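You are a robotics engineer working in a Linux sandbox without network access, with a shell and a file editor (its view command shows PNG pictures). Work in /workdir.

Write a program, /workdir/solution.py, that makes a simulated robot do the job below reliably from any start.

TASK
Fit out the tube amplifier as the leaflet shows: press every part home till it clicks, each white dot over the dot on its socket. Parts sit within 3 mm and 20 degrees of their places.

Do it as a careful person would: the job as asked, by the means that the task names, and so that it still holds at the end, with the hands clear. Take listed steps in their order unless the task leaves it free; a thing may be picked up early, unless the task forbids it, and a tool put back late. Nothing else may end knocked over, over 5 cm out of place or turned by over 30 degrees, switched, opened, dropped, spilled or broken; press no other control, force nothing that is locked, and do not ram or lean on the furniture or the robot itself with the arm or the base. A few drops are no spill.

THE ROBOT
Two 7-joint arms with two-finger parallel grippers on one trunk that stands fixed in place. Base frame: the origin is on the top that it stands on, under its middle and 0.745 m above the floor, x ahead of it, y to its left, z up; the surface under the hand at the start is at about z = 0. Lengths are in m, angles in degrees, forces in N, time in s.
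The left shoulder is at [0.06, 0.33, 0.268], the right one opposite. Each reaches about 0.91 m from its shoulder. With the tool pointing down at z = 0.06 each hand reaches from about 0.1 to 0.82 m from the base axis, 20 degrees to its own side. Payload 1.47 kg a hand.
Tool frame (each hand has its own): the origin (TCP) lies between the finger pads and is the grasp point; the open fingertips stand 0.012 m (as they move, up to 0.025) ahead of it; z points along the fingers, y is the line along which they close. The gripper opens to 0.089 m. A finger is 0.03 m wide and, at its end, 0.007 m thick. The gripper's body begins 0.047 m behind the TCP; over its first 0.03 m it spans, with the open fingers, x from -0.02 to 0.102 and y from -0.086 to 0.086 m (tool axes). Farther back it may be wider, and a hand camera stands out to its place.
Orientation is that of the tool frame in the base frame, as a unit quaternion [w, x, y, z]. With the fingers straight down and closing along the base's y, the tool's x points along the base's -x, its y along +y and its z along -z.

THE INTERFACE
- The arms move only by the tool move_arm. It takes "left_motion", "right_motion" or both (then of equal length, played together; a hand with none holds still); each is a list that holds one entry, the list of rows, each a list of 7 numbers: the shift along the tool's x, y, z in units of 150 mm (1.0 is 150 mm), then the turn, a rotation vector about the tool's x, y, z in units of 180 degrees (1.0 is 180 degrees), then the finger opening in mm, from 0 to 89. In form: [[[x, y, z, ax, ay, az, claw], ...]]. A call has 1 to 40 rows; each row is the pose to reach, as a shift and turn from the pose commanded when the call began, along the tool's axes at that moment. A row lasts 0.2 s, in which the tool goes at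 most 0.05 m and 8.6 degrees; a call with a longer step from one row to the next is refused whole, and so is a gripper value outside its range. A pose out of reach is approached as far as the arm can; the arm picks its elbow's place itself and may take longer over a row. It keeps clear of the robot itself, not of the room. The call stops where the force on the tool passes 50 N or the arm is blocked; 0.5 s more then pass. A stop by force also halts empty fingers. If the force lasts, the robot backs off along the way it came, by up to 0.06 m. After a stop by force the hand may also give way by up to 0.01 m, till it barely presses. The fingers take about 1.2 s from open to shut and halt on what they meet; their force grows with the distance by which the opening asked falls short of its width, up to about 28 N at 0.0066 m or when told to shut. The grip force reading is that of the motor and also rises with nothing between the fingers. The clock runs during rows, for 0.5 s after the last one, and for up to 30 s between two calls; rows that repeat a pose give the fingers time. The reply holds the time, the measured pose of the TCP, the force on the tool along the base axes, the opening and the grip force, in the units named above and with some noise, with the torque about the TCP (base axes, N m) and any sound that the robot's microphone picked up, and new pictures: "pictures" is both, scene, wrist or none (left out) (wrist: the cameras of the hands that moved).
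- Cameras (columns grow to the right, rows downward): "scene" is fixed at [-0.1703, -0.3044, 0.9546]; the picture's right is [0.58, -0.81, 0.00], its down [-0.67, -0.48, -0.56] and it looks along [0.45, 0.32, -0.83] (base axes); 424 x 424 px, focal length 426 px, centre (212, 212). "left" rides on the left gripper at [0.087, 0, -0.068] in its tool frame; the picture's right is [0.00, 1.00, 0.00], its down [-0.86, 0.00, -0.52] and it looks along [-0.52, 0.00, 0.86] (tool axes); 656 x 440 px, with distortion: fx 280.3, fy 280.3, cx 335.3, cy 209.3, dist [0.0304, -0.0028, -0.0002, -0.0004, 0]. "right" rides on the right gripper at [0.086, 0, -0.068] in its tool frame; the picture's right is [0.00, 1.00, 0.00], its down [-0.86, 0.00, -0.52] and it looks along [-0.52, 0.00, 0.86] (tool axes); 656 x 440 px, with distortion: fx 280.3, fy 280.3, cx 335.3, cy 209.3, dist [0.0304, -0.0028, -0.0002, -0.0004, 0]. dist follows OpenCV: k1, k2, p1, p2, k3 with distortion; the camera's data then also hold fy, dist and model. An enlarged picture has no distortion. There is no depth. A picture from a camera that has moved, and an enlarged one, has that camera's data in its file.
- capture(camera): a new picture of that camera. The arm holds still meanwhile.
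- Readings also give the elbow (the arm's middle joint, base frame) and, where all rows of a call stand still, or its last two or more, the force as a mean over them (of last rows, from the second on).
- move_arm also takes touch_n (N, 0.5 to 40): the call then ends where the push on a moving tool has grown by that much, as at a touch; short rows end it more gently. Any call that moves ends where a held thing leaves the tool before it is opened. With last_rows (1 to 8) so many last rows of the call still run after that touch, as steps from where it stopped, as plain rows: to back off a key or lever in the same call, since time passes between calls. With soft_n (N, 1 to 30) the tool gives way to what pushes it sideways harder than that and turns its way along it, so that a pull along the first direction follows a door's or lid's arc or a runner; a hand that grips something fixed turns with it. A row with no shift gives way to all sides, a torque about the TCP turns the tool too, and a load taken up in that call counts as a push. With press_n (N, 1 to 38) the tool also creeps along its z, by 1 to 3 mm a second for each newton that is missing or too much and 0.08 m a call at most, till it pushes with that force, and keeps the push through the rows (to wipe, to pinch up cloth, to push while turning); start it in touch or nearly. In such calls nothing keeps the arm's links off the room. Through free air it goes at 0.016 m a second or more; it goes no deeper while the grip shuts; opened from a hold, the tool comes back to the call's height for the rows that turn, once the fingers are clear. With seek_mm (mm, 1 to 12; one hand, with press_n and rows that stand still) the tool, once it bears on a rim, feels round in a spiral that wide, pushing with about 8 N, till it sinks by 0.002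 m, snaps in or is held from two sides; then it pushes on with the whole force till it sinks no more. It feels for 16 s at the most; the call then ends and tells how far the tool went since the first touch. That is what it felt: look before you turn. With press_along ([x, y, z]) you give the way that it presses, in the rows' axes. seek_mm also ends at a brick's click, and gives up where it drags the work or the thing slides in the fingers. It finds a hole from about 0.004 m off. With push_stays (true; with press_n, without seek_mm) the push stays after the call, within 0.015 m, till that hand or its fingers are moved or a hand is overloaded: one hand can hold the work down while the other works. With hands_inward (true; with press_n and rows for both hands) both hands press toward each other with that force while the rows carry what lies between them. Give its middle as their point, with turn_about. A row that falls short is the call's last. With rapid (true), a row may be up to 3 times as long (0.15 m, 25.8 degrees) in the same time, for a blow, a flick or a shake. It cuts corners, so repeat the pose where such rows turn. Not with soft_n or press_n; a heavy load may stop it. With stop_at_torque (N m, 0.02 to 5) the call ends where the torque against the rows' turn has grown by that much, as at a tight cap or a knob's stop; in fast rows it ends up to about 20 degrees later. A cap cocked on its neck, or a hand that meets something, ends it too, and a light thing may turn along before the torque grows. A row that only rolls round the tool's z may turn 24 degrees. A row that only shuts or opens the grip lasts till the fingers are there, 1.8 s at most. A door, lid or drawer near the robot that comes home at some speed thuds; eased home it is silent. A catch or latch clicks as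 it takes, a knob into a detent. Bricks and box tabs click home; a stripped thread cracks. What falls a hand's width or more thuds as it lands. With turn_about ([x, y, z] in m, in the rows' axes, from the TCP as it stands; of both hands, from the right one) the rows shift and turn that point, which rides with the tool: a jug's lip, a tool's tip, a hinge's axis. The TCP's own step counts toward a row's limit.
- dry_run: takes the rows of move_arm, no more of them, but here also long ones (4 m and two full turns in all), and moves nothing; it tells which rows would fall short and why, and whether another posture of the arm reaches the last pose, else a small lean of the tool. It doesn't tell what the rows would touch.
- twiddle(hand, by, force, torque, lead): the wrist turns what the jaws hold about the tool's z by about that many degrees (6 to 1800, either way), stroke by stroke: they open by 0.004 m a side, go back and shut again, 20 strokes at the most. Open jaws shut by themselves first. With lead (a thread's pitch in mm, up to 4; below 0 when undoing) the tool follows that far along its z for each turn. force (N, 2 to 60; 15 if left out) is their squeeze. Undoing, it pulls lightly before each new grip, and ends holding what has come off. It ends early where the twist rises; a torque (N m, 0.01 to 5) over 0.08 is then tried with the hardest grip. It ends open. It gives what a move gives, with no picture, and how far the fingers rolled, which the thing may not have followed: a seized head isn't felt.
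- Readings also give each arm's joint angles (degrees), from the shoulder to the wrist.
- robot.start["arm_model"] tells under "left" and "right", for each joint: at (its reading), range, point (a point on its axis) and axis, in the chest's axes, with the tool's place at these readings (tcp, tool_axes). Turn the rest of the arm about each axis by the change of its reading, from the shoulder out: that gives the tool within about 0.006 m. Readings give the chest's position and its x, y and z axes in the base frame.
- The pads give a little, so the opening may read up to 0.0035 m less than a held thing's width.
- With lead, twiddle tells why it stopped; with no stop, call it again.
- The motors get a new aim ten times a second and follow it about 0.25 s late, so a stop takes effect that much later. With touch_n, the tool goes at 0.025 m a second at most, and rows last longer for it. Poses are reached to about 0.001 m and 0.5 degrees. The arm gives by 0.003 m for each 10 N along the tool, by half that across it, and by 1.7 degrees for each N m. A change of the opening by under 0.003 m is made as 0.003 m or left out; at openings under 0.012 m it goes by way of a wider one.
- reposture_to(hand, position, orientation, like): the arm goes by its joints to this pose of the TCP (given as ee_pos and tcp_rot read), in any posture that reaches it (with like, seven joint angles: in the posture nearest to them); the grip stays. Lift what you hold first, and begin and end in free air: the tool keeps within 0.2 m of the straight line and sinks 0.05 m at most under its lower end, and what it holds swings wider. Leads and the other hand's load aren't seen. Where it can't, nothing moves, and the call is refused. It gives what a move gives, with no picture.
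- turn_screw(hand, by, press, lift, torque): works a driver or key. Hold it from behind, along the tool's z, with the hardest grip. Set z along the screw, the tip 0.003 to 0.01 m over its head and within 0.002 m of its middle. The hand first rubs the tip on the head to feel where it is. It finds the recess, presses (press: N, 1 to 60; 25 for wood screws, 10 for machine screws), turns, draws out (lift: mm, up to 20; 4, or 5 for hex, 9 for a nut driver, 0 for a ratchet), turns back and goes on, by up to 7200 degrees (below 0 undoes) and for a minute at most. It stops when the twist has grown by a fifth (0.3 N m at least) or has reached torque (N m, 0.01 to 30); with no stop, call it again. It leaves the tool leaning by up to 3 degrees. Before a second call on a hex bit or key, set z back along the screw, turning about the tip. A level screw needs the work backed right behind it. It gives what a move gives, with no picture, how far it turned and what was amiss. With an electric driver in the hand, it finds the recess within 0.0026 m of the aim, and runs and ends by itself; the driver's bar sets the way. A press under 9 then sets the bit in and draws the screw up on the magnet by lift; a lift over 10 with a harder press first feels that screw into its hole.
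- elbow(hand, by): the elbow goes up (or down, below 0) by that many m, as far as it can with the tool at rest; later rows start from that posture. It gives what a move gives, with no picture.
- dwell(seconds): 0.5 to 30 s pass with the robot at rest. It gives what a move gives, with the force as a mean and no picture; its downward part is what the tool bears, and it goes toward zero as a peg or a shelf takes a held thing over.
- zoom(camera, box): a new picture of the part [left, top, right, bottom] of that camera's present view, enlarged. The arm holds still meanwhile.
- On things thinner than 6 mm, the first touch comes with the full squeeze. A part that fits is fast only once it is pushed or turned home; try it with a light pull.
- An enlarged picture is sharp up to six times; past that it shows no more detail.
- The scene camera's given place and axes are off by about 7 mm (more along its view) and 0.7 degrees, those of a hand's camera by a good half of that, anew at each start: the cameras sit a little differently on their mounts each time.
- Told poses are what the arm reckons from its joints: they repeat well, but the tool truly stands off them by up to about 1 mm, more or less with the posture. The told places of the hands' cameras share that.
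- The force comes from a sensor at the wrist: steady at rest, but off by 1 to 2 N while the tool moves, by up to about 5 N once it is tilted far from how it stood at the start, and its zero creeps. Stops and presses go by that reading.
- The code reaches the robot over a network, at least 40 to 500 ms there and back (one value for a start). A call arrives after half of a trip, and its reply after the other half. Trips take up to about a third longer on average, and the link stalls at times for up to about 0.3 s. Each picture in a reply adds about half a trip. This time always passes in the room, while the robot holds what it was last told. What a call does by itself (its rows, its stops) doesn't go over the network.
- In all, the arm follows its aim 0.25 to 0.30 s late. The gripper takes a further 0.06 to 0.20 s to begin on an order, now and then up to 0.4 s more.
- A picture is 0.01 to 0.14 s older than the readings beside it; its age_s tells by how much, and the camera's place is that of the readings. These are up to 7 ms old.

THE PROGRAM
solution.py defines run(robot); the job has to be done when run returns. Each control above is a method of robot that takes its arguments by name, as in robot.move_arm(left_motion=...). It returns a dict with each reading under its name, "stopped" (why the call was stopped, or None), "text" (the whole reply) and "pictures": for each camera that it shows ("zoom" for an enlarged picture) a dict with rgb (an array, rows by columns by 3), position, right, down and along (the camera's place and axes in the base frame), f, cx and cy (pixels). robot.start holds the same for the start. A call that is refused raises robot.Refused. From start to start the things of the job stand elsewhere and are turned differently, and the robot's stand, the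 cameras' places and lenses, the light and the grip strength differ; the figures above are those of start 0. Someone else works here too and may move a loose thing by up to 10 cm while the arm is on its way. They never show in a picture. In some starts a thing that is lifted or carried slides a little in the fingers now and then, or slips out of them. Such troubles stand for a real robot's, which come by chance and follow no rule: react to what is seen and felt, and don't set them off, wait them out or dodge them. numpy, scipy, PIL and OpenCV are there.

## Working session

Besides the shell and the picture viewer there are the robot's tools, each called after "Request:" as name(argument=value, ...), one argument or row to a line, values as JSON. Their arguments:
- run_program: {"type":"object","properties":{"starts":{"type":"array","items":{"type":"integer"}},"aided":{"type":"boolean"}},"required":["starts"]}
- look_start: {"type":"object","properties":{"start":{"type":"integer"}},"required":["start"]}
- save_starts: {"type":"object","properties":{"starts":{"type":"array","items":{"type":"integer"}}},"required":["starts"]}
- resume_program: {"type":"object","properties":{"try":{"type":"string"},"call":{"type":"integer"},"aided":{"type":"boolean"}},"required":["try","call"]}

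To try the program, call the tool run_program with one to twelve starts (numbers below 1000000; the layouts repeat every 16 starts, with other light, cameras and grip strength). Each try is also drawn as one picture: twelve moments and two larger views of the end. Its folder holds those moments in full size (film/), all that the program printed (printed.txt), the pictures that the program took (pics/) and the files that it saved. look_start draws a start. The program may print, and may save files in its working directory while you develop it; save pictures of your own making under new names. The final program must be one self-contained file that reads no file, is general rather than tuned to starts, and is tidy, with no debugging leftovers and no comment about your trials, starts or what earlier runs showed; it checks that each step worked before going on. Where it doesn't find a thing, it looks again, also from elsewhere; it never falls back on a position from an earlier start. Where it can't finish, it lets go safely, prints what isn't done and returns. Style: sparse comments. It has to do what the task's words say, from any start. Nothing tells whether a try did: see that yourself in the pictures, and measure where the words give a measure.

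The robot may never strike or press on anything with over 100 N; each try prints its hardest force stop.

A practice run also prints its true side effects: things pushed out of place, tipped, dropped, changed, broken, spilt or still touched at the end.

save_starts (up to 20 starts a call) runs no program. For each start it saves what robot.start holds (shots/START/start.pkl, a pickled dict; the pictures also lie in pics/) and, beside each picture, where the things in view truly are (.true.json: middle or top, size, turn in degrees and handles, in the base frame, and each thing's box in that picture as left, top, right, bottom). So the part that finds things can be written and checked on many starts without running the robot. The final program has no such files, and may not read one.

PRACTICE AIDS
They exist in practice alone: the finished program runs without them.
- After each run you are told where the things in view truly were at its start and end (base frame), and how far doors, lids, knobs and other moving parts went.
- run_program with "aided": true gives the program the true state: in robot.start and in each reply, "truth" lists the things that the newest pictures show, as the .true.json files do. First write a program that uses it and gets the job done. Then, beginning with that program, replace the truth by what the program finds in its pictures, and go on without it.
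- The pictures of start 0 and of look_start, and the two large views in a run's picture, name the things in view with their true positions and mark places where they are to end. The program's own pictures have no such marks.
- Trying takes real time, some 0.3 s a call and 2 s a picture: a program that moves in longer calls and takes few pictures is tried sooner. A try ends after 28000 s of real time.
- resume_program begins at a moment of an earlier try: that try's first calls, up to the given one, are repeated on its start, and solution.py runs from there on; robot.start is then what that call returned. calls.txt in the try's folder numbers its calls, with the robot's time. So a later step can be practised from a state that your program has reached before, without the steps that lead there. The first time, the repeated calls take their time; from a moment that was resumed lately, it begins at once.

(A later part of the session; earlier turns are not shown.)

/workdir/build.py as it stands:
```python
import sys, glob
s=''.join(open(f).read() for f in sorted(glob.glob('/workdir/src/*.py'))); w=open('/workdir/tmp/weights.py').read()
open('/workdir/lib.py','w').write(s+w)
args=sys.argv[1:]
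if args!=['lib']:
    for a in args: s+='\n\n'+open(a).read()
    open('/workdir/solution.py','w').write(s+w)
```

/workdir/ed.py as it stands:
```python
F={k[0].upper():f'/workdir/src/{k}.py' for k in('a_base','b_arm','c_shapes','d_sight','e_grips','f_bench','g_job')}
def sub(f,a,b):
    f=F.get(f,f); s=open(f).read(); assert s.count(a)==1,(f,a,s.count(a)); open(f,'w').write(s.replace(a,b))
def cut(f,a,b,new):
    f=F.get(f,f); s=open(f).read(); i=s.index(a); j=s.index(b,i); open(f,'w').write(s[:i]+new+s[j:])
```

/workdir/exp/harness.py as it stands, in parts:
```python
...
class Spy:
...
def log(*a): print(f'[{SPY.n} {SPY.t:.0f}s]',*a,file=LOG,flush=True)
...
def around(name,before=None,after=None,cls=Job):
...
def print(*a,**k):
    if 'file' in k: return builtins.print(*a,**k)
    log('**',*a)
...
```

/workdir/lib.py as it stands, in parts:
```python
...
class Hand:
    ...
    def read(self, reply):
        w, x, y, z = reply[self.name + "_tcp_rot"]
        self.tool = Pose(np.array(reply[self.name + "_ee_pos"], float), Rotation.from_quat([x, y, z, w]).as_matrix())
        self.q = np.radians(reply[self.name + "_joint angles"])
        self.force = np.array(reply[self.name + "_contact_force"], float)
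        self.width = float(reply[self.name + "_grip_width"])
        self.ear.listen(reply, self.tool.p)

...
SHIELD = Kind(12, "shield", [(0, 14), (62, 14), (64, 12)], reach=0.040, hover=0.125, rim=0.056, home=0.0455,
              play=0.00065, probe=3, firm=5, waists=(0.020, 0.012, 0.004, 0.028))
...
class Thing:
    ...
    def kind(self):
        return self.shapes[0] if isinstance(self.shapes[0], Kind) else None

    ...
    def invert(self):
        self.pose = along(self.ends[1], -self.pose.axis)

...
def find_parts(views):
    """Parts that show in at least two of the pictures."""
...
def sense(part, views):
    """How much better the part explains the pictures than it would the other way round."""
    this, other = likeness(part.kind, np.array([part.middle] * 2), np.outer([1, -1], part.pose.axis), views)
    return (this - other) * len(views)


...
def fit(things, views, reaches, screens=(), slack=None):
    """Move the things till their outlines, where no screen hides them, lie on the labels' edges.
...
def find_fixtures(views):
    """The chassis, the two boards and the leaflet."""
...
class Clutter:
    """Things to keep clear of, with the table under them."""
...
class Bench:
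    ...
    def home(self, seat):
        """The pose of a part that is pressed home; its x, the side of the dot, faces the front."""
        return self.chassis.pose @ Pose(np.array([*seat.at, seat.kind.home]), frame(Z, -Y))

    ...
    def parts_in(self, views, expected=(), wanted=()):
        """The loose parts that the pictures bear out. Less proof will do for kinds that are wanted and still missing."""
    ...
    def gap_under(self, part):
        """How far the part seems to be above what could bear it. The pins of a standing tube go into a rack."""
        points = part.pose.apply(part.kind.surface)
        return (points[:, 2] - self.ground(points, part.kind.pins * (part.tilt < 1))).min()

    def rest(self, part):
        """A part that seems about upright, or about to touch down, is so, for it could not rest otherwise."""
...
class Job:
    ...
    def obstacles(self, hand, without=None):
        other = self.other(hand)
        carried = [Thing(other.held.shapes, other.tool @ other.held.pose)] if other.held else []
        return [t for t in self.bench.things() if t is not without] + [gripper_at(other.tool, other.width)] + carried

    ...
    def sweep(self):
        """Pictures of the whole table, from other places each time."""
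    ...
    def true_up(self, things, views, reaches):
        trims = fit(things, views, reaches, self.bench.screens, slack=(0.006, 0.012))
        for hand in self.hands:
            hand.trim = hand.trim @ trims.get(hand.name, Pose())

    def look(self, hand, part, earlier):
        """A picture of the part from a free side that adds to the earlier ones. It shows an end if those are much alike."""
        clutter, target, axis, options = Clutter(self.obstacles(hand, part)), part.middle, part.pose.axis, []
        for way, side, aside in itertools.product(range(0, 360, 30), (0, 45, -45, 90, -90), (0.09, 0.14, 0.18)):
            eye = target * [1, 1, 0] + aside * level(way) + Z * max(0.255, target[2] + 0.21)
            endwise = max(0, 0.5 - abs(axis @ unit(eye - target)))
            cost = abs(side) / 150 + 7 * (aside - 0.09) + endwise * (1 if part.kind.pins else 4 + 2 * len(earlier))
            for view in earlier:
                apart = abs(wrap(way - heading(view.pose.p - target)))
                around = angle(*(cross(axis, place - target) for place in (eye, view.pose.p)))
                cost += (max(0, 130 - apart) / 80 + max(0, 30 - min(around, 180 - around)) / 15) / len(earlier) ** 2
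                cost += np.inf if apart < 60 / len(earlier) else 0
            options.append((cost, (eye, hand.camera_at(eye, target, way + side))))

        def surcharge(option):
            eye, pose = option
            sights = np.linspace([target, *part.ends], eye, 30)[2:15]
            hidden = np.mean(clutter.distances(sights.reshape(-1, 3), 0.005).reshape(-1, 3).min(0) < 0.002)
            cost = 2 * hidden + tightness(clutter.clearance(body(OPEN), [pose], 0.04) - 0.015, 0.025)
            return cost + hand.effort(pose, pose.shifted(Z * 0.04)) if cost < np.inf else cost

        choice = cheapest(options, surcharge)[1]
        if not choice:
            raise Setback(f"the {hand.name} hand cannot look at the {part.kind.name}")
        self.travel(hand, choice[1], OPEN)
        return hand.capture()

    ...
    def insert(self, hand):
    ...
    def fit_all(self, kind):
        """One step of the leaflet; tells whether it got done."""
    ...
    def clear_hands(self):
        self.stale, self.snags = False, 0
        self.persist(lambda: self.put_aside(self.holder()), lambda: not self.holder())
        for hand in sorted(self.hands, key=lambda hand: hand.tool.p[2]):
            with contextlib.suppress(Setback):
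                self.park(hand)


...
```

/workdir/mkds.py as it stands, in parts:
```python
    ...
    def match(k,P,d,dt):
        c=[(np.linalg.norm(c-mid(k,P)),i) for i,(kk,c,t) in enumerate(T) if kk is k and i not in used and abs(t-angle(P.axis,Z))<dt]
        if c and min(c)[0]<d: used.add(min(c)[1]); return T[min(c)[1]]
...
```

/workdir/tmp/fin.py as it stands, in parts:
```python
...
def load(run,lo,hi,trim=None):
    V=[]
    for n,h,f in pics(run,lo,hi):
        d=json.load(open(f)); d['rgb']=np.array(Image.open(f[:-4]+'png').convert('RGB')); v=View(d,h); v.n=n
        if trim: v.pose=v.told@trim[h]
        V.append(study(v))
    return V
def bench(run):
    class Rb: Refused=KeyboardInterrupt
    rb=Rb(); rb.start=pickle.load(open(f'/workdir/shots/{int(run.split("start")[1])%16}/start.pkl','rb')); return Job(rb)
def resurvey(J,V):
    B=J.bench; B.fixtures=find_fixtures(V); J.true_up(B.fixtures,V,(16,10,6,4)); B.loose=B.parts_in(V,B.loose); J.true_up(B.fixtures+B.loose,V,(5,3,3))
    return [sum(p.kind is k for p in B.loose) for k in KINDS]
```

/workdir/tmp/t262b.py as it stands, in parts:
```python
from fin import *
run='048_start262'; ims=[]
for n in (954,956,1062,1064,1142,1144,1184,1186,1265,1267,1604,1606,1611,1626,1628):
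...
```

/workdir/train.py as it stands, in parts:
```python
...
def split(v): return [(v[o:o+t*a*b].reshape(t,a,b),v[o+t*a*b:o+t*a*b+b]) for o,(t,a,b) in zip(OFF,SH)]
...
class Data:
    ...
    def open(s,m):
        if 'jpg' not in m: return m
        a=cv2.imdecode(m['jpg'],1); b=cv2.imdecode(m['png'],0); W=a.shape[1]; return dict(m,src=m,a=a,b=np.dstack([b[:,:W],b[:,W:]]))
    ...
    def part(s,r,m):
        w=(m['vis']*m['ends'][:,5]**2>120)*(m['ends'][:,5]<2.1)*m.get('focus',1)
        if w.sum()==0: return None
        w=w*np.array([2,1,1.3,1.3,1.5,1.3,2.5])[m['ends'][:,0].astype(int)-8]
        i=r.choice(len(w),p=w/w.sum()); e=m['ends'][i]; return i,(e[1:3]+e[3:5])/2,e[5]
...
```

View /workdir/tmp/o.png

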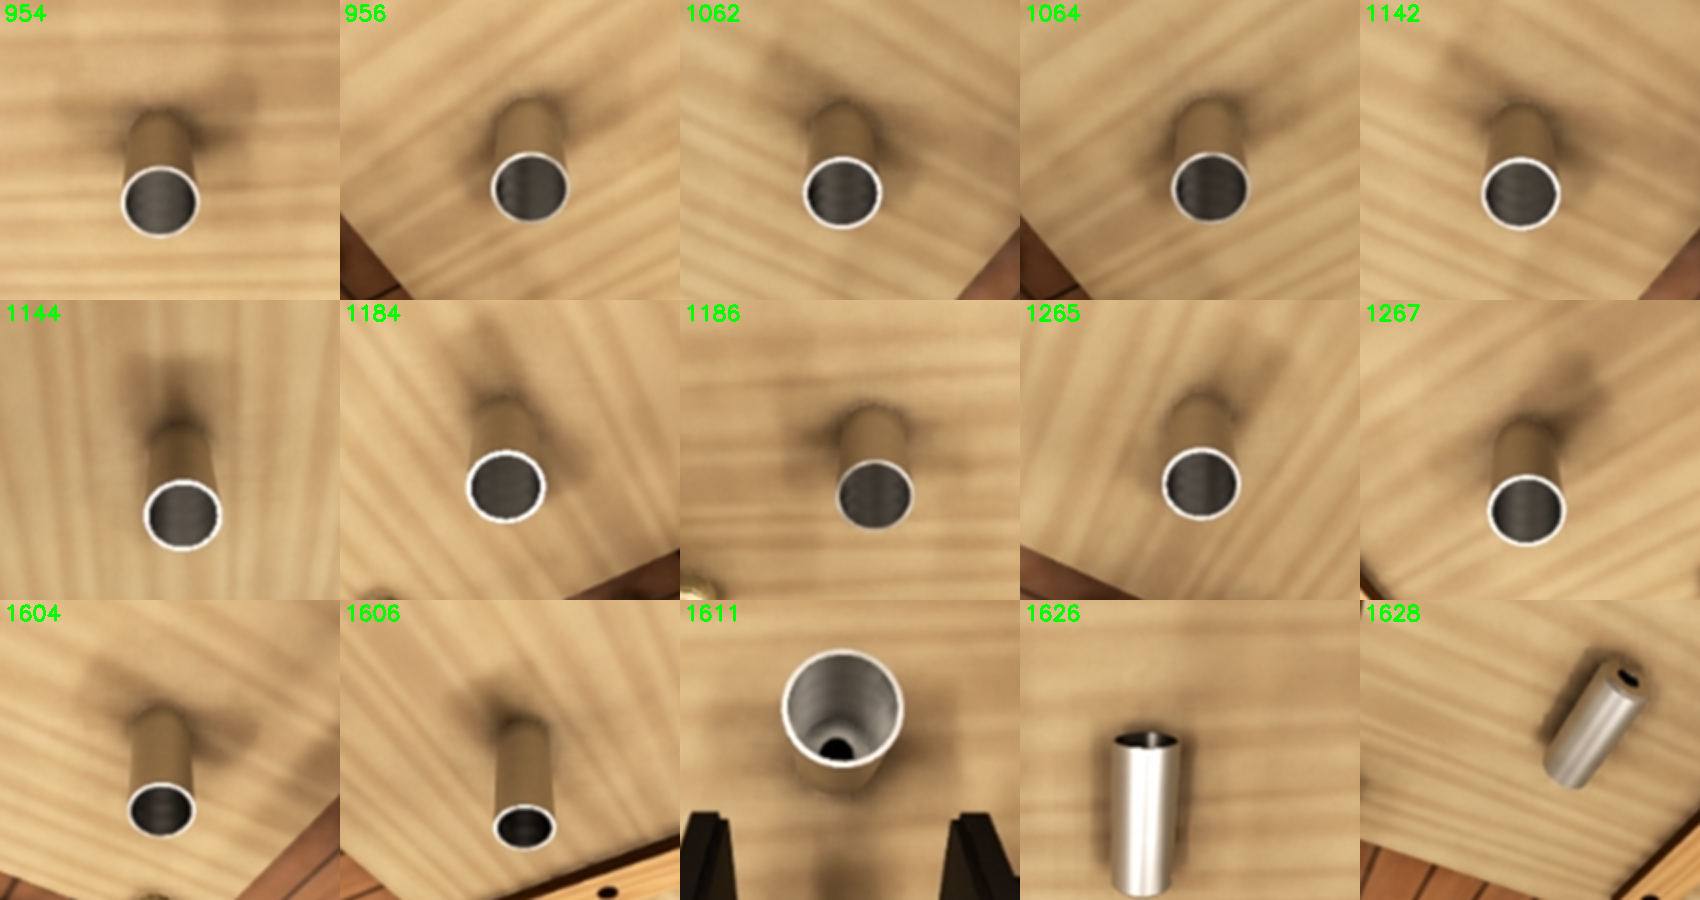

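```bash
cd /workdir/tmp; export OMP_NUM_THREADS=1; cat > t262c.py <<'E'
from fin import *
import lib
np.set_printoptions(precision=1,suppress=True,linewidth=170)
run='048_start262'; J=bench(run); B=J.bench
for s in B.seats[:13]: s.filled=True
print(resurvey(J,load(run,925,953))); trim={h.name:h.trim for h in J.hands}
def d(p): return f'{p.kind.name} m{p.middle*1000} ax{p.pose.axis*10} sup {p.support:.2f} n {p.matched} gap {1000*B.gap_under(p):.1f}'
for p in B.loose:
    if p.kind is SHIELD: print('survey',d(p)); old=p
for a,b in ((954,956),(1062,1064),(1142,1144),(1184,1186),(1265,1267),(1448,1450),(1604,1606)):
    V=load(run,a,b,trim); print(a,'found:',[d(p) for p in find_parts(V) if np.linalg.norm(p.middle-[.29,-.25,.03])<.06])
    if a==954: T=load(run,1604,1606,trim); good=[p for p in B.parts_in(T,[old]) if p.kind is SHIELD][0]; print('GOOD',d(good))
    for name,e in (('old',old),('good',good)):
        p=replace(e); fit([p],V,(10,8,5),B.screens); s=sense(p,V)
        if s<0: p.invert()
        B.rest(p); fit([p],V,(5,3,3),B.screens); B.rest(p); print('   ',name,f'sense {s:.2f}',d(p))
E
python3 t262c.py; grep -n "def lies_from" -A32 ../src/d_sight.py
```

```text
[0, 0, 0, 0, 0, 1, 0]
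954 found: ['pilot jewel m[ 298.2 -250.    58.2] ax[-0.6  2.1 -9.8] sup 0.00 n 0 gap 38.6']
215:def lies_from(spots, weights):
216-    """The kind of part that best explains the spots, in its likeliest lie; if that is aslant, also lying level."""
217-    middle = meeting([spot.view.pose.p for spot in spots], [spot.view.rays(spot.middle) for spot in spots])
218-    views = unhidden(middle + lathe([(0, 0), (0, 0.015)], 4), [spots[i].view for i in np.argsort(-weights)])[:5]
219-    kind = KINDS[int(np.argmax(weights @ [spot.odds for spot in spots]))]
220-    rise = np.linspace(-1, 1, 500)
221-    axes = np.array([np.sqrt(1 - z * z) * level(137.508 * i) + z * Z for i, z in enumerate(rise)])
222-    scores = likeness(kind, middle + 0 * axes, axes, views)
223-    best, flat = axes[scores.argmax()], axes[(scores - 9 * (np.abs(rise) > 0.1)).argmax()]
224-    depth = unit(sum(unit(view.pose.p - middle) for view in views))
225-    for axis in (best, flat) if kind.waists and 0.25 < abs(best[2]) < 0.97 else (best,):
226-        middles = np.array([middle + slide * kind.length * axis + nearer * depth
227-                            for slide in np.linspace(-0.3, 0.3, 13) for nearer in np.linspace(-0.018, 0.018, 7)])
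228-        yield centred(kind, middles[likeness(kind, middles, axis + 0 * middles, views).argmax()], axis)
229-
230-
231-def centred(kind, middle, axis, bond=FREE):
232-    return Thing([kind], along(middle - axis * kind.length / 2, axis), bond=bond)
233-
234-
235-def squat_lie(part, views, screens):
236-    """A squat part plainly shows one end to the sky, or else it lies on its side, as suits its outline best."""
237-    kind, middle = part.kind, part.middle
238-    views = sorted((view for view in views if view.inside(view.project(middle), 10)),
239-                   key=lambda view: np.linalg.norm(view.pose.p - middle))[:4] or views
240-    axes = np.array([Z, -Z] + [level(way) for way in range(0, 360, 30)])
241-    scores = likeness(kind, middle + 0 * axes, axes, views)
242-    if scores[:2].max() > 1.3 * scores[2:].max():
243-        return part if angle(part.pose.axis, axes[scores.argmax()]) < 50 else centred(kind, middle, axes[scores.argmax()])
244-    guesses = [centred(kind, middle, axis, RESTING) for axis in axes[2:8]]
245-    fit(guesses, views, (6, 5, 4, 3), screens)
246-    return min(guesses, key=lambda guess: guess.misfit / (guess.seen + 1))
247-Traceback (most recent call last):
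  File "/workdir/tmp/t262c.py", line 12, in <module>
    if a==954: T=load(run,1604,1606,trim); good=[p for p in B.parts_in(T,[old]) if p.kind is SHIELD][0]; print('GOOD',d(good))
                                                                          ^^^
NameError: name 'old' is not defined. Did you mean: 'ord'?
```

```bash
cd /workdir/tmp; export OMP_NUM_THREADS=1; sed -i 's/load(run,925,953)/load(run,845,888)/; s/B.seats\[:13\]/B.seats[:11]/' t262c.py; python3 t262c.py | cut -c1-330; grep -n "def find_parts" -A36 ../src/d_sight.py
```

```text
[0, 0, 0, 0, 2, 3, 1]
survey shield m[ 460.1 -219.7   23.7] ax[ 0.8 10.   0. ] sup 0.91 n 345 gap -0.4
survey shield m[ 296.9 -250.    40.6] ax[ -0.3  -0.9 -10. ] sup 0.53 n 128 gap -2.4
954 found: ['pilot jewel m[ 297.9 -249.9   67. ] ax[ 2.2  5.3 -8.2] sup 0.00 n 0 gap 47.3']
GOOD shield m[ 297.5 -246.6   42.7] ax[  0.    0.6 -10. ] sup 0.60 n 59 gap -0.0
    old sense 0.19 shield m[ 302.  -250.4   43.8] ax[ 1.4 -1.5 -9.8] sup 0.24 n 15 gap -0.0
    good sense 0.20 shield m[ 301.3 -247.6   43.3] ax[ 1.2 -0.4 -9.9] sup 0.28 n 17 gap -0.0
1062 found: ['pilot jewel m[ 297.1 -249.5   68.1] ax[-6.5 -6.2 -4.3] sup 0.00 n 0 gap 49.0']
    old sense 0.08 shield m[ 296.9 -250.    43. ] ax[ -0.3  -0.9 -10. ] sup 0.00 n 0 gap -0.0
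    good sense 0.09 shield m[ 297.5 -246.6   42.7] ax[  0.    0.6 -10. ] sup 0.00 n 0 gap -0.0
1142 found: ['pilot jewel m[ 295.5 -249.9   68.7] ax[ 5.7 -3.2 -7.6] sup 0.00 n 0 gap 49.3']
    old sense 0.08 shield m[ 296.8 -249.9   43. ] ax[ -0.3  -0.9 -10. ] sup 0.03 n 1 gap -0.0
    good sense 0.08 shield m[ 298.8 -247.3   43. ] ax[  0.9   0.1 -10. ] sup 0.03 n 1 gap -0.0
1184 found: ['pilot jewel m[ 296.8 -246.3   68.1] ax[ 6.3  0.3 -7.8] sup 0.00 n 0 gap 48.6']
    old sense 0.07 shield m[ 296.9 -250.    43. ] ax[ -0.3  -0.9 -10. ] sup 0.00 n 0 gap -0.0
    good sense 0.08 shield m[ 297.5 -246.6   42.7] ax[  0.    0.6 -10. ] sup 0.00 n 0 gap -0.0
1265 found: ['capacitor m[ 297.1 -244.4   41.4] ax[ 0.9  2.8 -9.6] sup 0.00 n 0 gap -6.8', 'capacitor m[ 287.1 -257.5   50. ] ax[-6.5 -7.6  0.1] sup 0.00 n 0 gap 23.8']
    old sense 0.17 shield m[ 306.3 -251.3   44.1] ax[ 2.6 -1.3 -9.6] sup 0.13 n 10 gap -0.0
    good sense 0.15 shield m[ 307.9 -246.2   44.1] ax[ 3.   0.5 -9.5] sup 0.16 n 12 gap -0.0
1448 found: []
    old sense 0.37 shield m[ 298.2 -245.2   42.4] ax[  0.1   0.3 -10. ] sup 0.49 n 39 gap -0.0
    good sense 0.38 shield m[ 298.2 -245.2   42.4] ax[  0.1   0.4 -10. ] sup 0.49 n 39 gap -0.0
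1604 found: ['shield m[ 309.1 -257.7   53.6] ax[ 5.7 -3.2 -7.6] sup 0.00 n 0 gap 11.5', 'shield m[ 303.5 -250.8   48.2] ax[ 7.  -7.1  0.1] sup 0.00 n 0 gap 24.0']
    old sense 0.55 shield m[ 297.5 -246.6   42.7] ax[  0.    0.6 -10. ] sup 0.60 n 59 gap -0.0
    good sense 0.56 shield m[ 297.6 -246.6   42.7] ax[  0.1   0.6 -10. ] sup 0.60 n 59 gap -0.0
157:def find_parts(views):
158-    """Parts that show in at least two of the pictures."""
159-    spots = [spot for view in views for spot in view.spots]
160-    if not spots:
161-        return []
162-    eyes = np.array([spot.view.pose.p for spot in spots])
163-    rays = np.array([unit(spot.view.rays(spot.middle)) for spot in spots])
164-    odds = np.array([spot.odds for spot in spots])
165-    owner = np.array([views.index(spot.view) for spot in spots])
166-    worth = np.array([spot.worth for spot in spots])
167-    alike, guesses = odds @ odds.T > 0.15, []
168-    for i, j in zip(*np.nonzero(np.triu(alike) & (owner[:, None] != owner) & (rays @ rays.T < 0.99))):
169-        point = meeting(eyes[[i, j]], rays[[i, j]])
170-        miss = np.linalg.norm(np.cross(point - eyes, rays), axis=1)
171-        if max(miss[i], miss[j]) < 0.01 and -0.03 < point[2] < 0.15:
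172-            low = 1 - 2 * abs(point[2] - 0.025)
173-            guesses.append(low * worth * (alike[i] & alike[j]) * np.clip(1 - (miss / 0.016) ** 2, 0, None))
174-    parts, guesses = [], np.array(guesses).reshape(-1, len(spots))
175-    while len(guesses) and guesses.sum(1).max() > 0.8:
176-        votes = guesses[guesses.sum(1).argmax()].copy()
177-        guesses[:, votes > 0] = 0
178-        group = [max(np.nonzero(owner == k)[0], key=votes.__getitem__) for k in set(owner[votes > 0])]
179-        if len(group) > 1:
180-            parts += lies_from([spots[i] for i in group], votes[group])
181-    return parts
182-
183-
184-def likeness(kind, middles, axes, views):
185-    """How well a part at each of these places would explain the pictures; 1 for a perfect side view."""
186-    heights = np.linspace(0.05, 0.95, 10) * kind.length
187-    radii, total = kind.radius_at(heights), 0.0
188-    for view in views:
189-        toward = view.pose.p - middles
190-        facing = np.sum(toward * axes, 1, keepdims=True) / np.linalg.norm(toward, axis=-1, keepdims=True)
191-        aside = np.cross(axes, toward + 1e-6)
192-        aside /= np.linalg.norm(aside, axis=1, keepdims=True)
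193-        front = np.cross(aside, axes)
```

```bash
cd /workdir; export OMP_NUM_THREADS=1; cat > tmp/e3.py <<'E'
import sys; sys.path.insert(0,'/workdir')
from ed import *
sub('G','''        """A picture of the part from a free side that adds to the earlier ones. It shows an end if those are much alike."""
        clutter, target, axis, options = Clutter(self.obstacles(hand, part)), part.middle, part.pose.axis, []
''','''        """A picture of the part from a free side that adds to the earlier ones. It shows an end if those are much alike.

        A part that was missed before is looked at from other sides and more aslant."""
        clutter, target, axis, options = Clutter(self.obstacles(hand, part)), part.middle, part.pose.axis, []
        again = sum(np.linalg.norm(tool.p - target) < 0.03 for _, tool in self.misses) > 1
''')
sub('G','''            cost = abs(side) / 150 + 7 * (aside - 0.09) + endwise * (1 if part.kind.pins else 4 + 2 * len(earlier))
''','''            cost = 14 * (0.18 - aside) + self.random.uniform(0, 1) if again else 7 * (aside - 0.09)
            cost += abs(side) / 150 + endwise * (1 if part.kind.pins else 4 + 2 * len(earlier))
''')
E
python3 tmp/e3.py; cat runs/048_start262/pics/955_right.json | head -c 600; echo; awk '$4=="capture"{printf "%s:%s ",$1,$2}' runs/048_start262/calls.txt | tr ' ' '\n' | awk -F: '$1>880 && $1<965' | tr '\n' ' '; python3 - <<'E'
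import glob,re
n=sorted(int(re.match(r'\d+',f.split('/')[-1]).group()) for f in glob.glob('/workdir/runs/048_start262/pics/*_[lr]*.json'))
n=[k for k in n if k]; c=[int(l.split()[0]) for l in open('/workdir/runs/048_start262/calls.txt') if 'capture' in l]
print('\n',len(n),len(c),[(a,b) for a,b in zip(n,c) if 920<a<960])
E
```

```text
{"position": [0.2986, -0.3393, 0.2549], "right": [-1.0, -0.0036, -0.0007], "down": [-0.0033, 0.8183, 0.5748], "along": [-0.0015, 0.5748, -0.8183], "f": 280.3, "cx": 335.3, "cy": 209.3, "fy": 280.3, "dist": [0.0304, -0.0028, -0.0002, -0.0004, 0], "model": "radial", "age_s": 0.024}
892:1368.8 894:1372.8 896:1375.6 898:1377.2 900:1379.7 902:1381.7 904:1384.1 906:1386.3 908:1388.4 910:1390.8 912:1394.1 916:1400.2 918:1402.7 920:1405.2 922:1407.5 924:1409.5 926:1412.5 928:1414.7 930:1417.0 932:1420.3 934:1425.3 936:1426.9 938:1428.6 940:1430.7 942:1432.4 944:1434.7 946:1436.6 948:1439.2 950:1442.1 953:1445.9 955:1447.7 957:1449.3 959:1451.5 961:1453.2 963:1455.5 
 493 493 [(922, 859), (926, 863), (928, 865), (955, 892), (957, 894), (959, 896)]
```

Request:
save_starts(
  starts=[262],
)

```text
shots/262: start.pkl, pics/000_scene.true.json, pics/000_right.true.json, pics/000_left.true.json
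```

```bash
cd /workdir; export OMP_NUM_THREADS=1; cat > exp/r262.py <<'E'
CAP=2300
def run(robot):
    global SPY
    now=robot.start
    SPY=Spy(robot); SPY.start=pickle.load(open('/workdir/shots/262/start.pkl','rb')); J=SPY.job=Job(SPY)
    for h in J.hands: h.read(now); h.aim=h.tool; h.asked=h.width
    for s in J.bench.seats[:10]: s.filled=s.pressed=s.clicked=True
    try:
        V=J.sweep(); J.bench.fixtures=find_fixtures(V); J.true_up(J.bench.fixtures,V,(16,10,6,4))
        T=[np.array(t['centre']) for v in V for t in v.rec['truth'] if 'shield' in t['name']]
        for s in J.bench.seats[10:13]: s.filled=s.pressed=s.clicked=any(np.linalg.norm((t-J.bench.home(s).p)[:2])<.012 for t in T)
        log('filled',[s.filled for s in J.bench.seats[10:13]])
        J.fit_all(SHIELD); J.clear_hands()
    except Exception: log(traceback.format_exc()[-1500:])
around('look',None,lambda J,r,h,part,e:log('    look',r if r=='FAIL' else round(1000*np.linalg.norm((r.pose.p-part.middle)[:2]))))
E
python3 build.py exp/harness.py exp/r262.py
```

```text
(no output)
```

Request:
resume_program(
  try="048_start262",
  call=897,
  aided=true,
)

```text
start 262: the program ran to its end; ended at 1377 s after 0 calls; force stops 0; side effects: none; picture: runs/050_start262/film.png
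truly, at the start (base frame, m): tube amplifier chassis middle [0.283, 0.053, 0.059], turned -92.0 degrees; black power tube middle [0.367, 0.46, 0.06], turned -85.0 degrees; black power tube middle [0.556, 0.287, 0.016], turned -15.0 degrees; black power tube middle [0.318, 0.294, 0.058], turned -47.0 degrees; black power tube middle [0.459, 0.17, 0.016], turned -88.0 degrees; brown rectifier tube middle [0.493, 0.427, 0.019], turned 155.0 degrees; blue capacitor middle [0.281, 0.445, 0.048], turned -71.0 degrees; blue capacitor middle [0.509, 0.316, 0.016], turned -42.0 degrees; small radio tube middle [0.36, -0.112, 0.017], turned 54.0 degrees; tube shield middle [0.46, -0.222, 0.024], turned -5.0 degrees; small radio tube middle [0.49, -0.31, 0.015], turned -45.0 degrees; tube shield middle [0.378, -0.278, 0.024], turned 12.0 degrees; small radio tube middle [0.469, -0.154, 0.02], turned 80.0 degrees; tube shield middle [0.31, -0.31, 0.024], turned -4.0 degrees; amplifier knob middle [0.237, -0.141, 0.019], turned 31.0 degrees; amplifier knob middle [0.162, -0.256, 0.009], turned -44.0 degrees
truly, at the end (base frame, m): tube amplifier chassis middle [0.283, 0.053, 0.059], turned -92.0 degrees; black power tube middle [0.288, -0.055, 0.094], turned -90.0 degrees; black power tube middle [0.289, -0.003, 0.094], turned -91.0 degrees; black power tube middle [0.294, 0.161, 0.094], turned -89.0 degrees; black power tube middle [0.292, 0.109, 0.094], turned -91.0 degrees; brown rectifier tube middle [0.291, 0.053, 0.099], turned -98.0 degrees; blue capacitor middle [0.236, -0.056, 0.082], turned -94.0 degrees; blue capacitor middle [0.242, 0.164, 0.082], turned -93.0 degrees; small radio tube middle [0.241, -0.001, 0.077], turned -96.0 degrees; tube shield middle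 [0.242, -0.001, 0.078], turned 126.0 degrees; small radio tube middle [0.244, 0.109, 0.077], turned 116.0 degrees; tube shield middle [0.244, 0.109, 0.078], turned 67.0 degrees; small radio tube middle [0.243, 0.054, 0.077], turned -17.0 degrees; tube shield middle [0.297, -0.25, 0.042], turned -87.0 degrees; amplifier knob middle [0.237, -0.141, 0.019], turned 31.0 degrees; amplifier knob middle [0.162, -0.256, 0.009], turned -44.0 degrees
```

```bash
cd /workdir; cp tmp/final047.py solution.py; d=$(ls -d runs/*_start262 | tail -1); echo $d; cut -c1-150 $d/log.txt | grep -v "bear\|refind" | head -60
```

```text
runs/050_start262
[0 0s] true_up(J.bench.fixtures,V,(16,10,6,4))
  File "solution.py", line 1441, in sweep
    self.travel(hand, hand.camera_at(eye, eye - Z, side * hand.side), None if hand.held else OPEN)
    ~~~~~~~~~~~^^^^^^^^^^^^^^^^^^^^^^^^^^^^^^^^^^^^^^^^^^^^^^^^^^^^^^^^^^^^^^^^^^^^^^^^^^^^^^^^^^^
  File "solution.py", line 2095, in g
    try: r=f(self,*a,**k)
           ~^^^^^^^^^^^^^
  File "solution.py", line 1367, in travel
    self.cross_over(hand, goal, opening)
    ~~~~~~~~~~~~~~~^^^^^^^^^^^^^^^^^^^^^
  File "solution.py", line 1378, in cross_over
    chain, clutter = hand.chain, Clutter(self.obstacles(hand))
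                                         ~~~~~~~~~~~~~~^^^^^^
  File "solution.py", line 1359, in obstacles
    return [t for t in self.bench.things() if t is not without] + [gripper_at(other.tool, other.width)] + carried
                       ~~~~~~~~~~~~~~~~~^^
  File "solution.py", line 1251, in things
    return self.stand + self.fixtures + self.fitted() + self.loose
                                        ~~~~~~~~~~~^^
  File "solution.py", line 1248, in fitted
    return [Thing([seat.kind], self.home(seat)) for seat in self.seats if seat.filled]
                               ~~~~~~~~~^^^^^^
  File "solution.py", line 1245, in home
    return self.chassis.pose @ Pose(np.array([*seat.at, seat.kind.home]), frame(Z, -Y))
           ^^^^^^^^^^^^
  File "solution.py", line 1233, in chassis
    return self.fixtures[0]
           ~~~~~~~~~~~~~^^^
IndexError: list index out of range
```

```bash
cd /workdir; python3 - <<'E'
s=open('exp/r262.py').read()
a="    for s in J.bench.seats[:10]: s.filled=s.pressed=s.clicked=True\n"
s=s.replace(a,'').replace("        T=[",'    '+a+"        T=[")
open('exp/r262.py','w').write(s)
E
python3 build.py exp/harness.py exp/r262.py
```

```text
(no output)
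```

Request:
resume_program(
  try="048_start262",
  call=897,
  aided=true,
)

```text
start 262: the program ran to its end; ended at 1801 s after 324 calls; force stops 0; side effects: none; picture: runs/051_start262/film.png
truly, at the start (base frame, m): tube amplifier chassis middle [0.283, 0.053, 0.059], turned -92.0 degrees; black power tube middle [0.367, 0.46, 0.06], turned -85.0 degrees; black power tube middle [0.556, 0.287, 0.016], turned -15.0 degrees; black power tube middle [0.318, 0.294, 0.058], turned -47.0 degrees; black power tube middle [0.459, 0.17, 0.016], turned -88.0 degrees; brown rectifier tube middle [0.493, 0.427, 0.019], turned 155.0 degrees; blue capacitor middle [0.281, 0.445, 0.048], turned -71.0 degrees; blue capacitor middle [0.509, 0.316, 0.016], turned -42.0 degrees; small radio tube middle [0.36, -0.112, 0.017], turned 54.0 degrees; tube shield middle [0.46, -0.222, 0.024], turned -5.0 degrees; small radio tube middle [0.49, -0.31, 0.015], turned -45.0 degrees; tube shield middle [0.378, -0.278, 0.024], turned 12.0 degrees; small radio tube middle [0.469, -0.154, 0.02], turned 80.0 degrees; tube shield middle [0.31, -0.31, 0.024], turned -4.0 degrees; amplifier knob middle [0.237, -0.141, 0.019], turned 31.0 degrees; amplifier knob middle [0.162, -0.256, 0.009], turned -44.0 degrees
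truly, at the end (base frame, m): tube amplifier chassis middle [0.283, 0.053, 0.059], turned -92.0 degrees; black power tube middle [0.288, -0.055, 0.094], turned -90.0 degrees; black power tube middle [0.289, -0.003, 0.094], turned -91.0 degrees; black power tube middle [0.294, 0.161, 0.094], turned -89.0 degrees; black power tube middle [0.292, 0.109, 0.094], turned -91.0 degrees; brown rectifier tube middle [0.291, 0.053, 0.099], turned -98.0 degrees; blue capacitor middle [0.236, -0.056, 0.082], turned -94.0 degrees; blue capacitor middle [0.242, 0.164, 0.082], turned -93.0 degrees; small radio tube middle [0.241, -0.001, 0.077], turned -96.0 degrees; tube shield middle [0.242, -0.001, 0.078], turned 126.0 degrees; small radio tube middle [0.244, 0.109, 0.077], turned 116.0 degrees; tube shield middle [0.244, 0.109, 0.078], turned 67.0 degrees; small radio tube middle [0.243, 0.054, 0.077], turned -17.0 degrees; tube shield middle [0.243, 0.054, 0.077], turned -46.0 degrees; amplifier knob middle [0.237, -0.141, 0.019], turned 31.0 degrees; amplifier knob middle [0.162, -0.256, 0.009], turned -44.0 degrees
```

```bash
cd /workdir; cp tmp/final047.py solution.py; d=$(ls -d runs/*_start262 | tail -1); echo $d; cut -c1-130 $d/log.txt | grep -v "bear\|refind" | head -50
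```

```text
runs/051_start262
[39 1421s] filled [False, True, True]
[39 1421s] survey
[112 1510s]     travel left [260. 383. 298.] goal [160. 480. 298.] [ 0.2  0.3 -0.9] q [-34. -68.  -0. 155.  17.  85. -64.]
[112 1510s]     found [0, 0, 0, 0, 0, 3, 1] fix [(0, np.float64(0.93)), (2, np.float64(0.98)), (1, np.float64(0.97)), (3, np.float
[112 1510s] fetch shield 
[112 1510s] ** Setback: no loose shield is in sight
[112 1510s] survey
[149 1563s]     travel right [ 265. -417.  259.] goal [ 162. -495.  259.] [ 0.2 -0.3 -0.9] q [-54. -64.   8. 159.  26.  82. -84.]
[149 1563s]     found [0, 0, 0, 0, 1, 3, 1] fix [(0, np.float64(0.92)), (2, np.float64(0.97)), (1, np.float64(0.97)), (3, np.float
[149 1563s] fetch shield 
[151 1570s]     look 87
[153 1574s]     look 85
[153 1574s]     recheck [(np.float64(0.94), 362, np.float64(1.8))]
[153 1574s] ** Setback: the shield is not where it was
[153 1574s] fetch shield 
[153 1574s] ** Setback: no loose shield is in sight
[153 1574s] survey
[189 1618s]    REFUSED reposture_to it found no way there; nothing moved [0.15584332805257034, 0.5055017533149658, 0.2177334015381
[191 1620s]    REFUSED reposture_to it found no way there; nothing moved [0.15584332805257034, 0.5055017533149658, 0.2462633653518
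[193 1622s]    REFUSED reposture_to it found no way there; nothing moved [0.15584332805257034, 0.5055017533149658, 0.3062633653518
[194 1624s]    REFUSED reposture_to it found no way there; nothing moved [0.15584332805257034, 0.5055017533149658, 0.2177334015381
[195 1625s]    REFUSED reposture_to it found no way there; nothing moved [0.15584332805257034, 0.5055017533149658, 0.2462633653518
[197 1627s]    REFUSED reposture_to it found no way there; nothing moved [0.15584332805257034, 0.5055017533149658, 0.3062633653518
[198 1629s]    REFUSED reposture_to it found no way there; nothing moved [0.15584332805257034, 0.5055017533149658, 0.2177334015381
[199 1630s]    REFUSED reposture_to it found no way there; nothing moved [0.15584332805257034, 0.5055017533149658, 0.2462633653518
[200 1631s]    REFUSED reposture_to it found no way there; nothing moved [0.15584332805257034, 0.5055017533149658, 0.3062633653518
[201 1632s]    REFUSED reposture_to it found no way there; nothing moved [0.15584332805257034, 0.5055017533149658, 0.2177334015381
[202 1633s]    REFUSED reposture_to it found no way there; nothing moved [0.15584332805257034, 0.5055017533149658, 0.2462633653518
[203 1634s]    REFUSED reposture_to it found no way there; nothing moved [0.15584332805257034, 0.5055017533149658, 0.3062633653518
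[203 1634s]     travel left [300. 405. 312.] goal [156. 506. 218.] [ 0.2  0.3 -0.9] q [-55. -71.  29. 150.  21.  80.  20.]
[203 1634s]     found [0, 0, 0, 0, 1, 3, 1] fix [(0, np.float64(0.92)), (2, np.float64(0.98)), (1, np.float64(0.96)), (3, np.float
[203 1634s] fetch shield 
[206 1642s]     look 176
[208 1646s]     look 178
[208 1646s] take right [ 298. -250.   43.] 
[212 1652s] ** Setback: the shield has moved
[213 1656s] fetch shield 
[217 1661s]     look 176
[219 1663s]     look 181
[219 1663s] take right [ 297. -248.   42.] 
[225 1675s]     grip right shift cost 3.9 lean 46 w 28.0 open 44 F [-0.9 -0.9  0.5]
[225 1675s]     before true-est [ 0.1 -2.  -0.3] tilt 180 179 yaw -87.0 -173
[226 1676s]     width 28.5 force [-0.9 -0.9  0.5]
[227 1678s] set_down right
[234 1692s] fetch shield 
[239 1698s]     look 85
[241 1703s]     look 178
[241 1703s] take right [ 321. -219.   24.] 
[247 1716s]     grip right waist cost 0.2 lean 0 w 28.0 open 44 F [-0.5 -0.8 -0.1]
[247 1716s]     before true-est [-0.1 -2.3 -0.1] tilt 90 90 yaw 180.0 -180
```

```bash
cd /workdir && cmp solution.py tmp/final047.py && echo same && wc -l solution.py && diff -r src tmp/src_047; ls
```

```text
same
2743 solution.py
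diff -r src/g_job.py tmp/src_047/g_job.py
132,134c132
<         """A picture of the part from a free side that adds to the earlier ones. It shows an end if those are much alike.
< 
<         A part that was missed before is looked at from other sides and more aslant."""
---
>         """A picture of the part from a free side that adds to the earlier ones. It shows an end if those are much alike."""
136d133
<         again = sum(np.linalg.norm(tool.p - target) < 0.03 for _, tool in self.misses) > 1
140,141c137
<             cost = 14 * (0.18 - aside) + self.random.uniform(0, 1) if again else 7 * (aside - 0.09)
<             cost += abs(side) / 150 + endwise * (1 if part.kind.pins else 4 + 2 * len(earlier))
---
>             cost = abs(side) / 150 + 7 * (aside - 0.09) + endwise * (1 if part.kind.pins else 4 + 2 * len(earlier))
__pycache__
bg.py
build.py
dev.py
ds
ed.py
exp
fake.py
inhand.py
label0.py
label1.py
lg.sh
lib.py
mkds.py
mont.py
pack.py
pics
pushes.py
raster.py
refine.py
runs
rv.py
shots
solution.py
sprites.py
src
start0
tmp
track.py
train.py
vw.py
waitfor.sh
```

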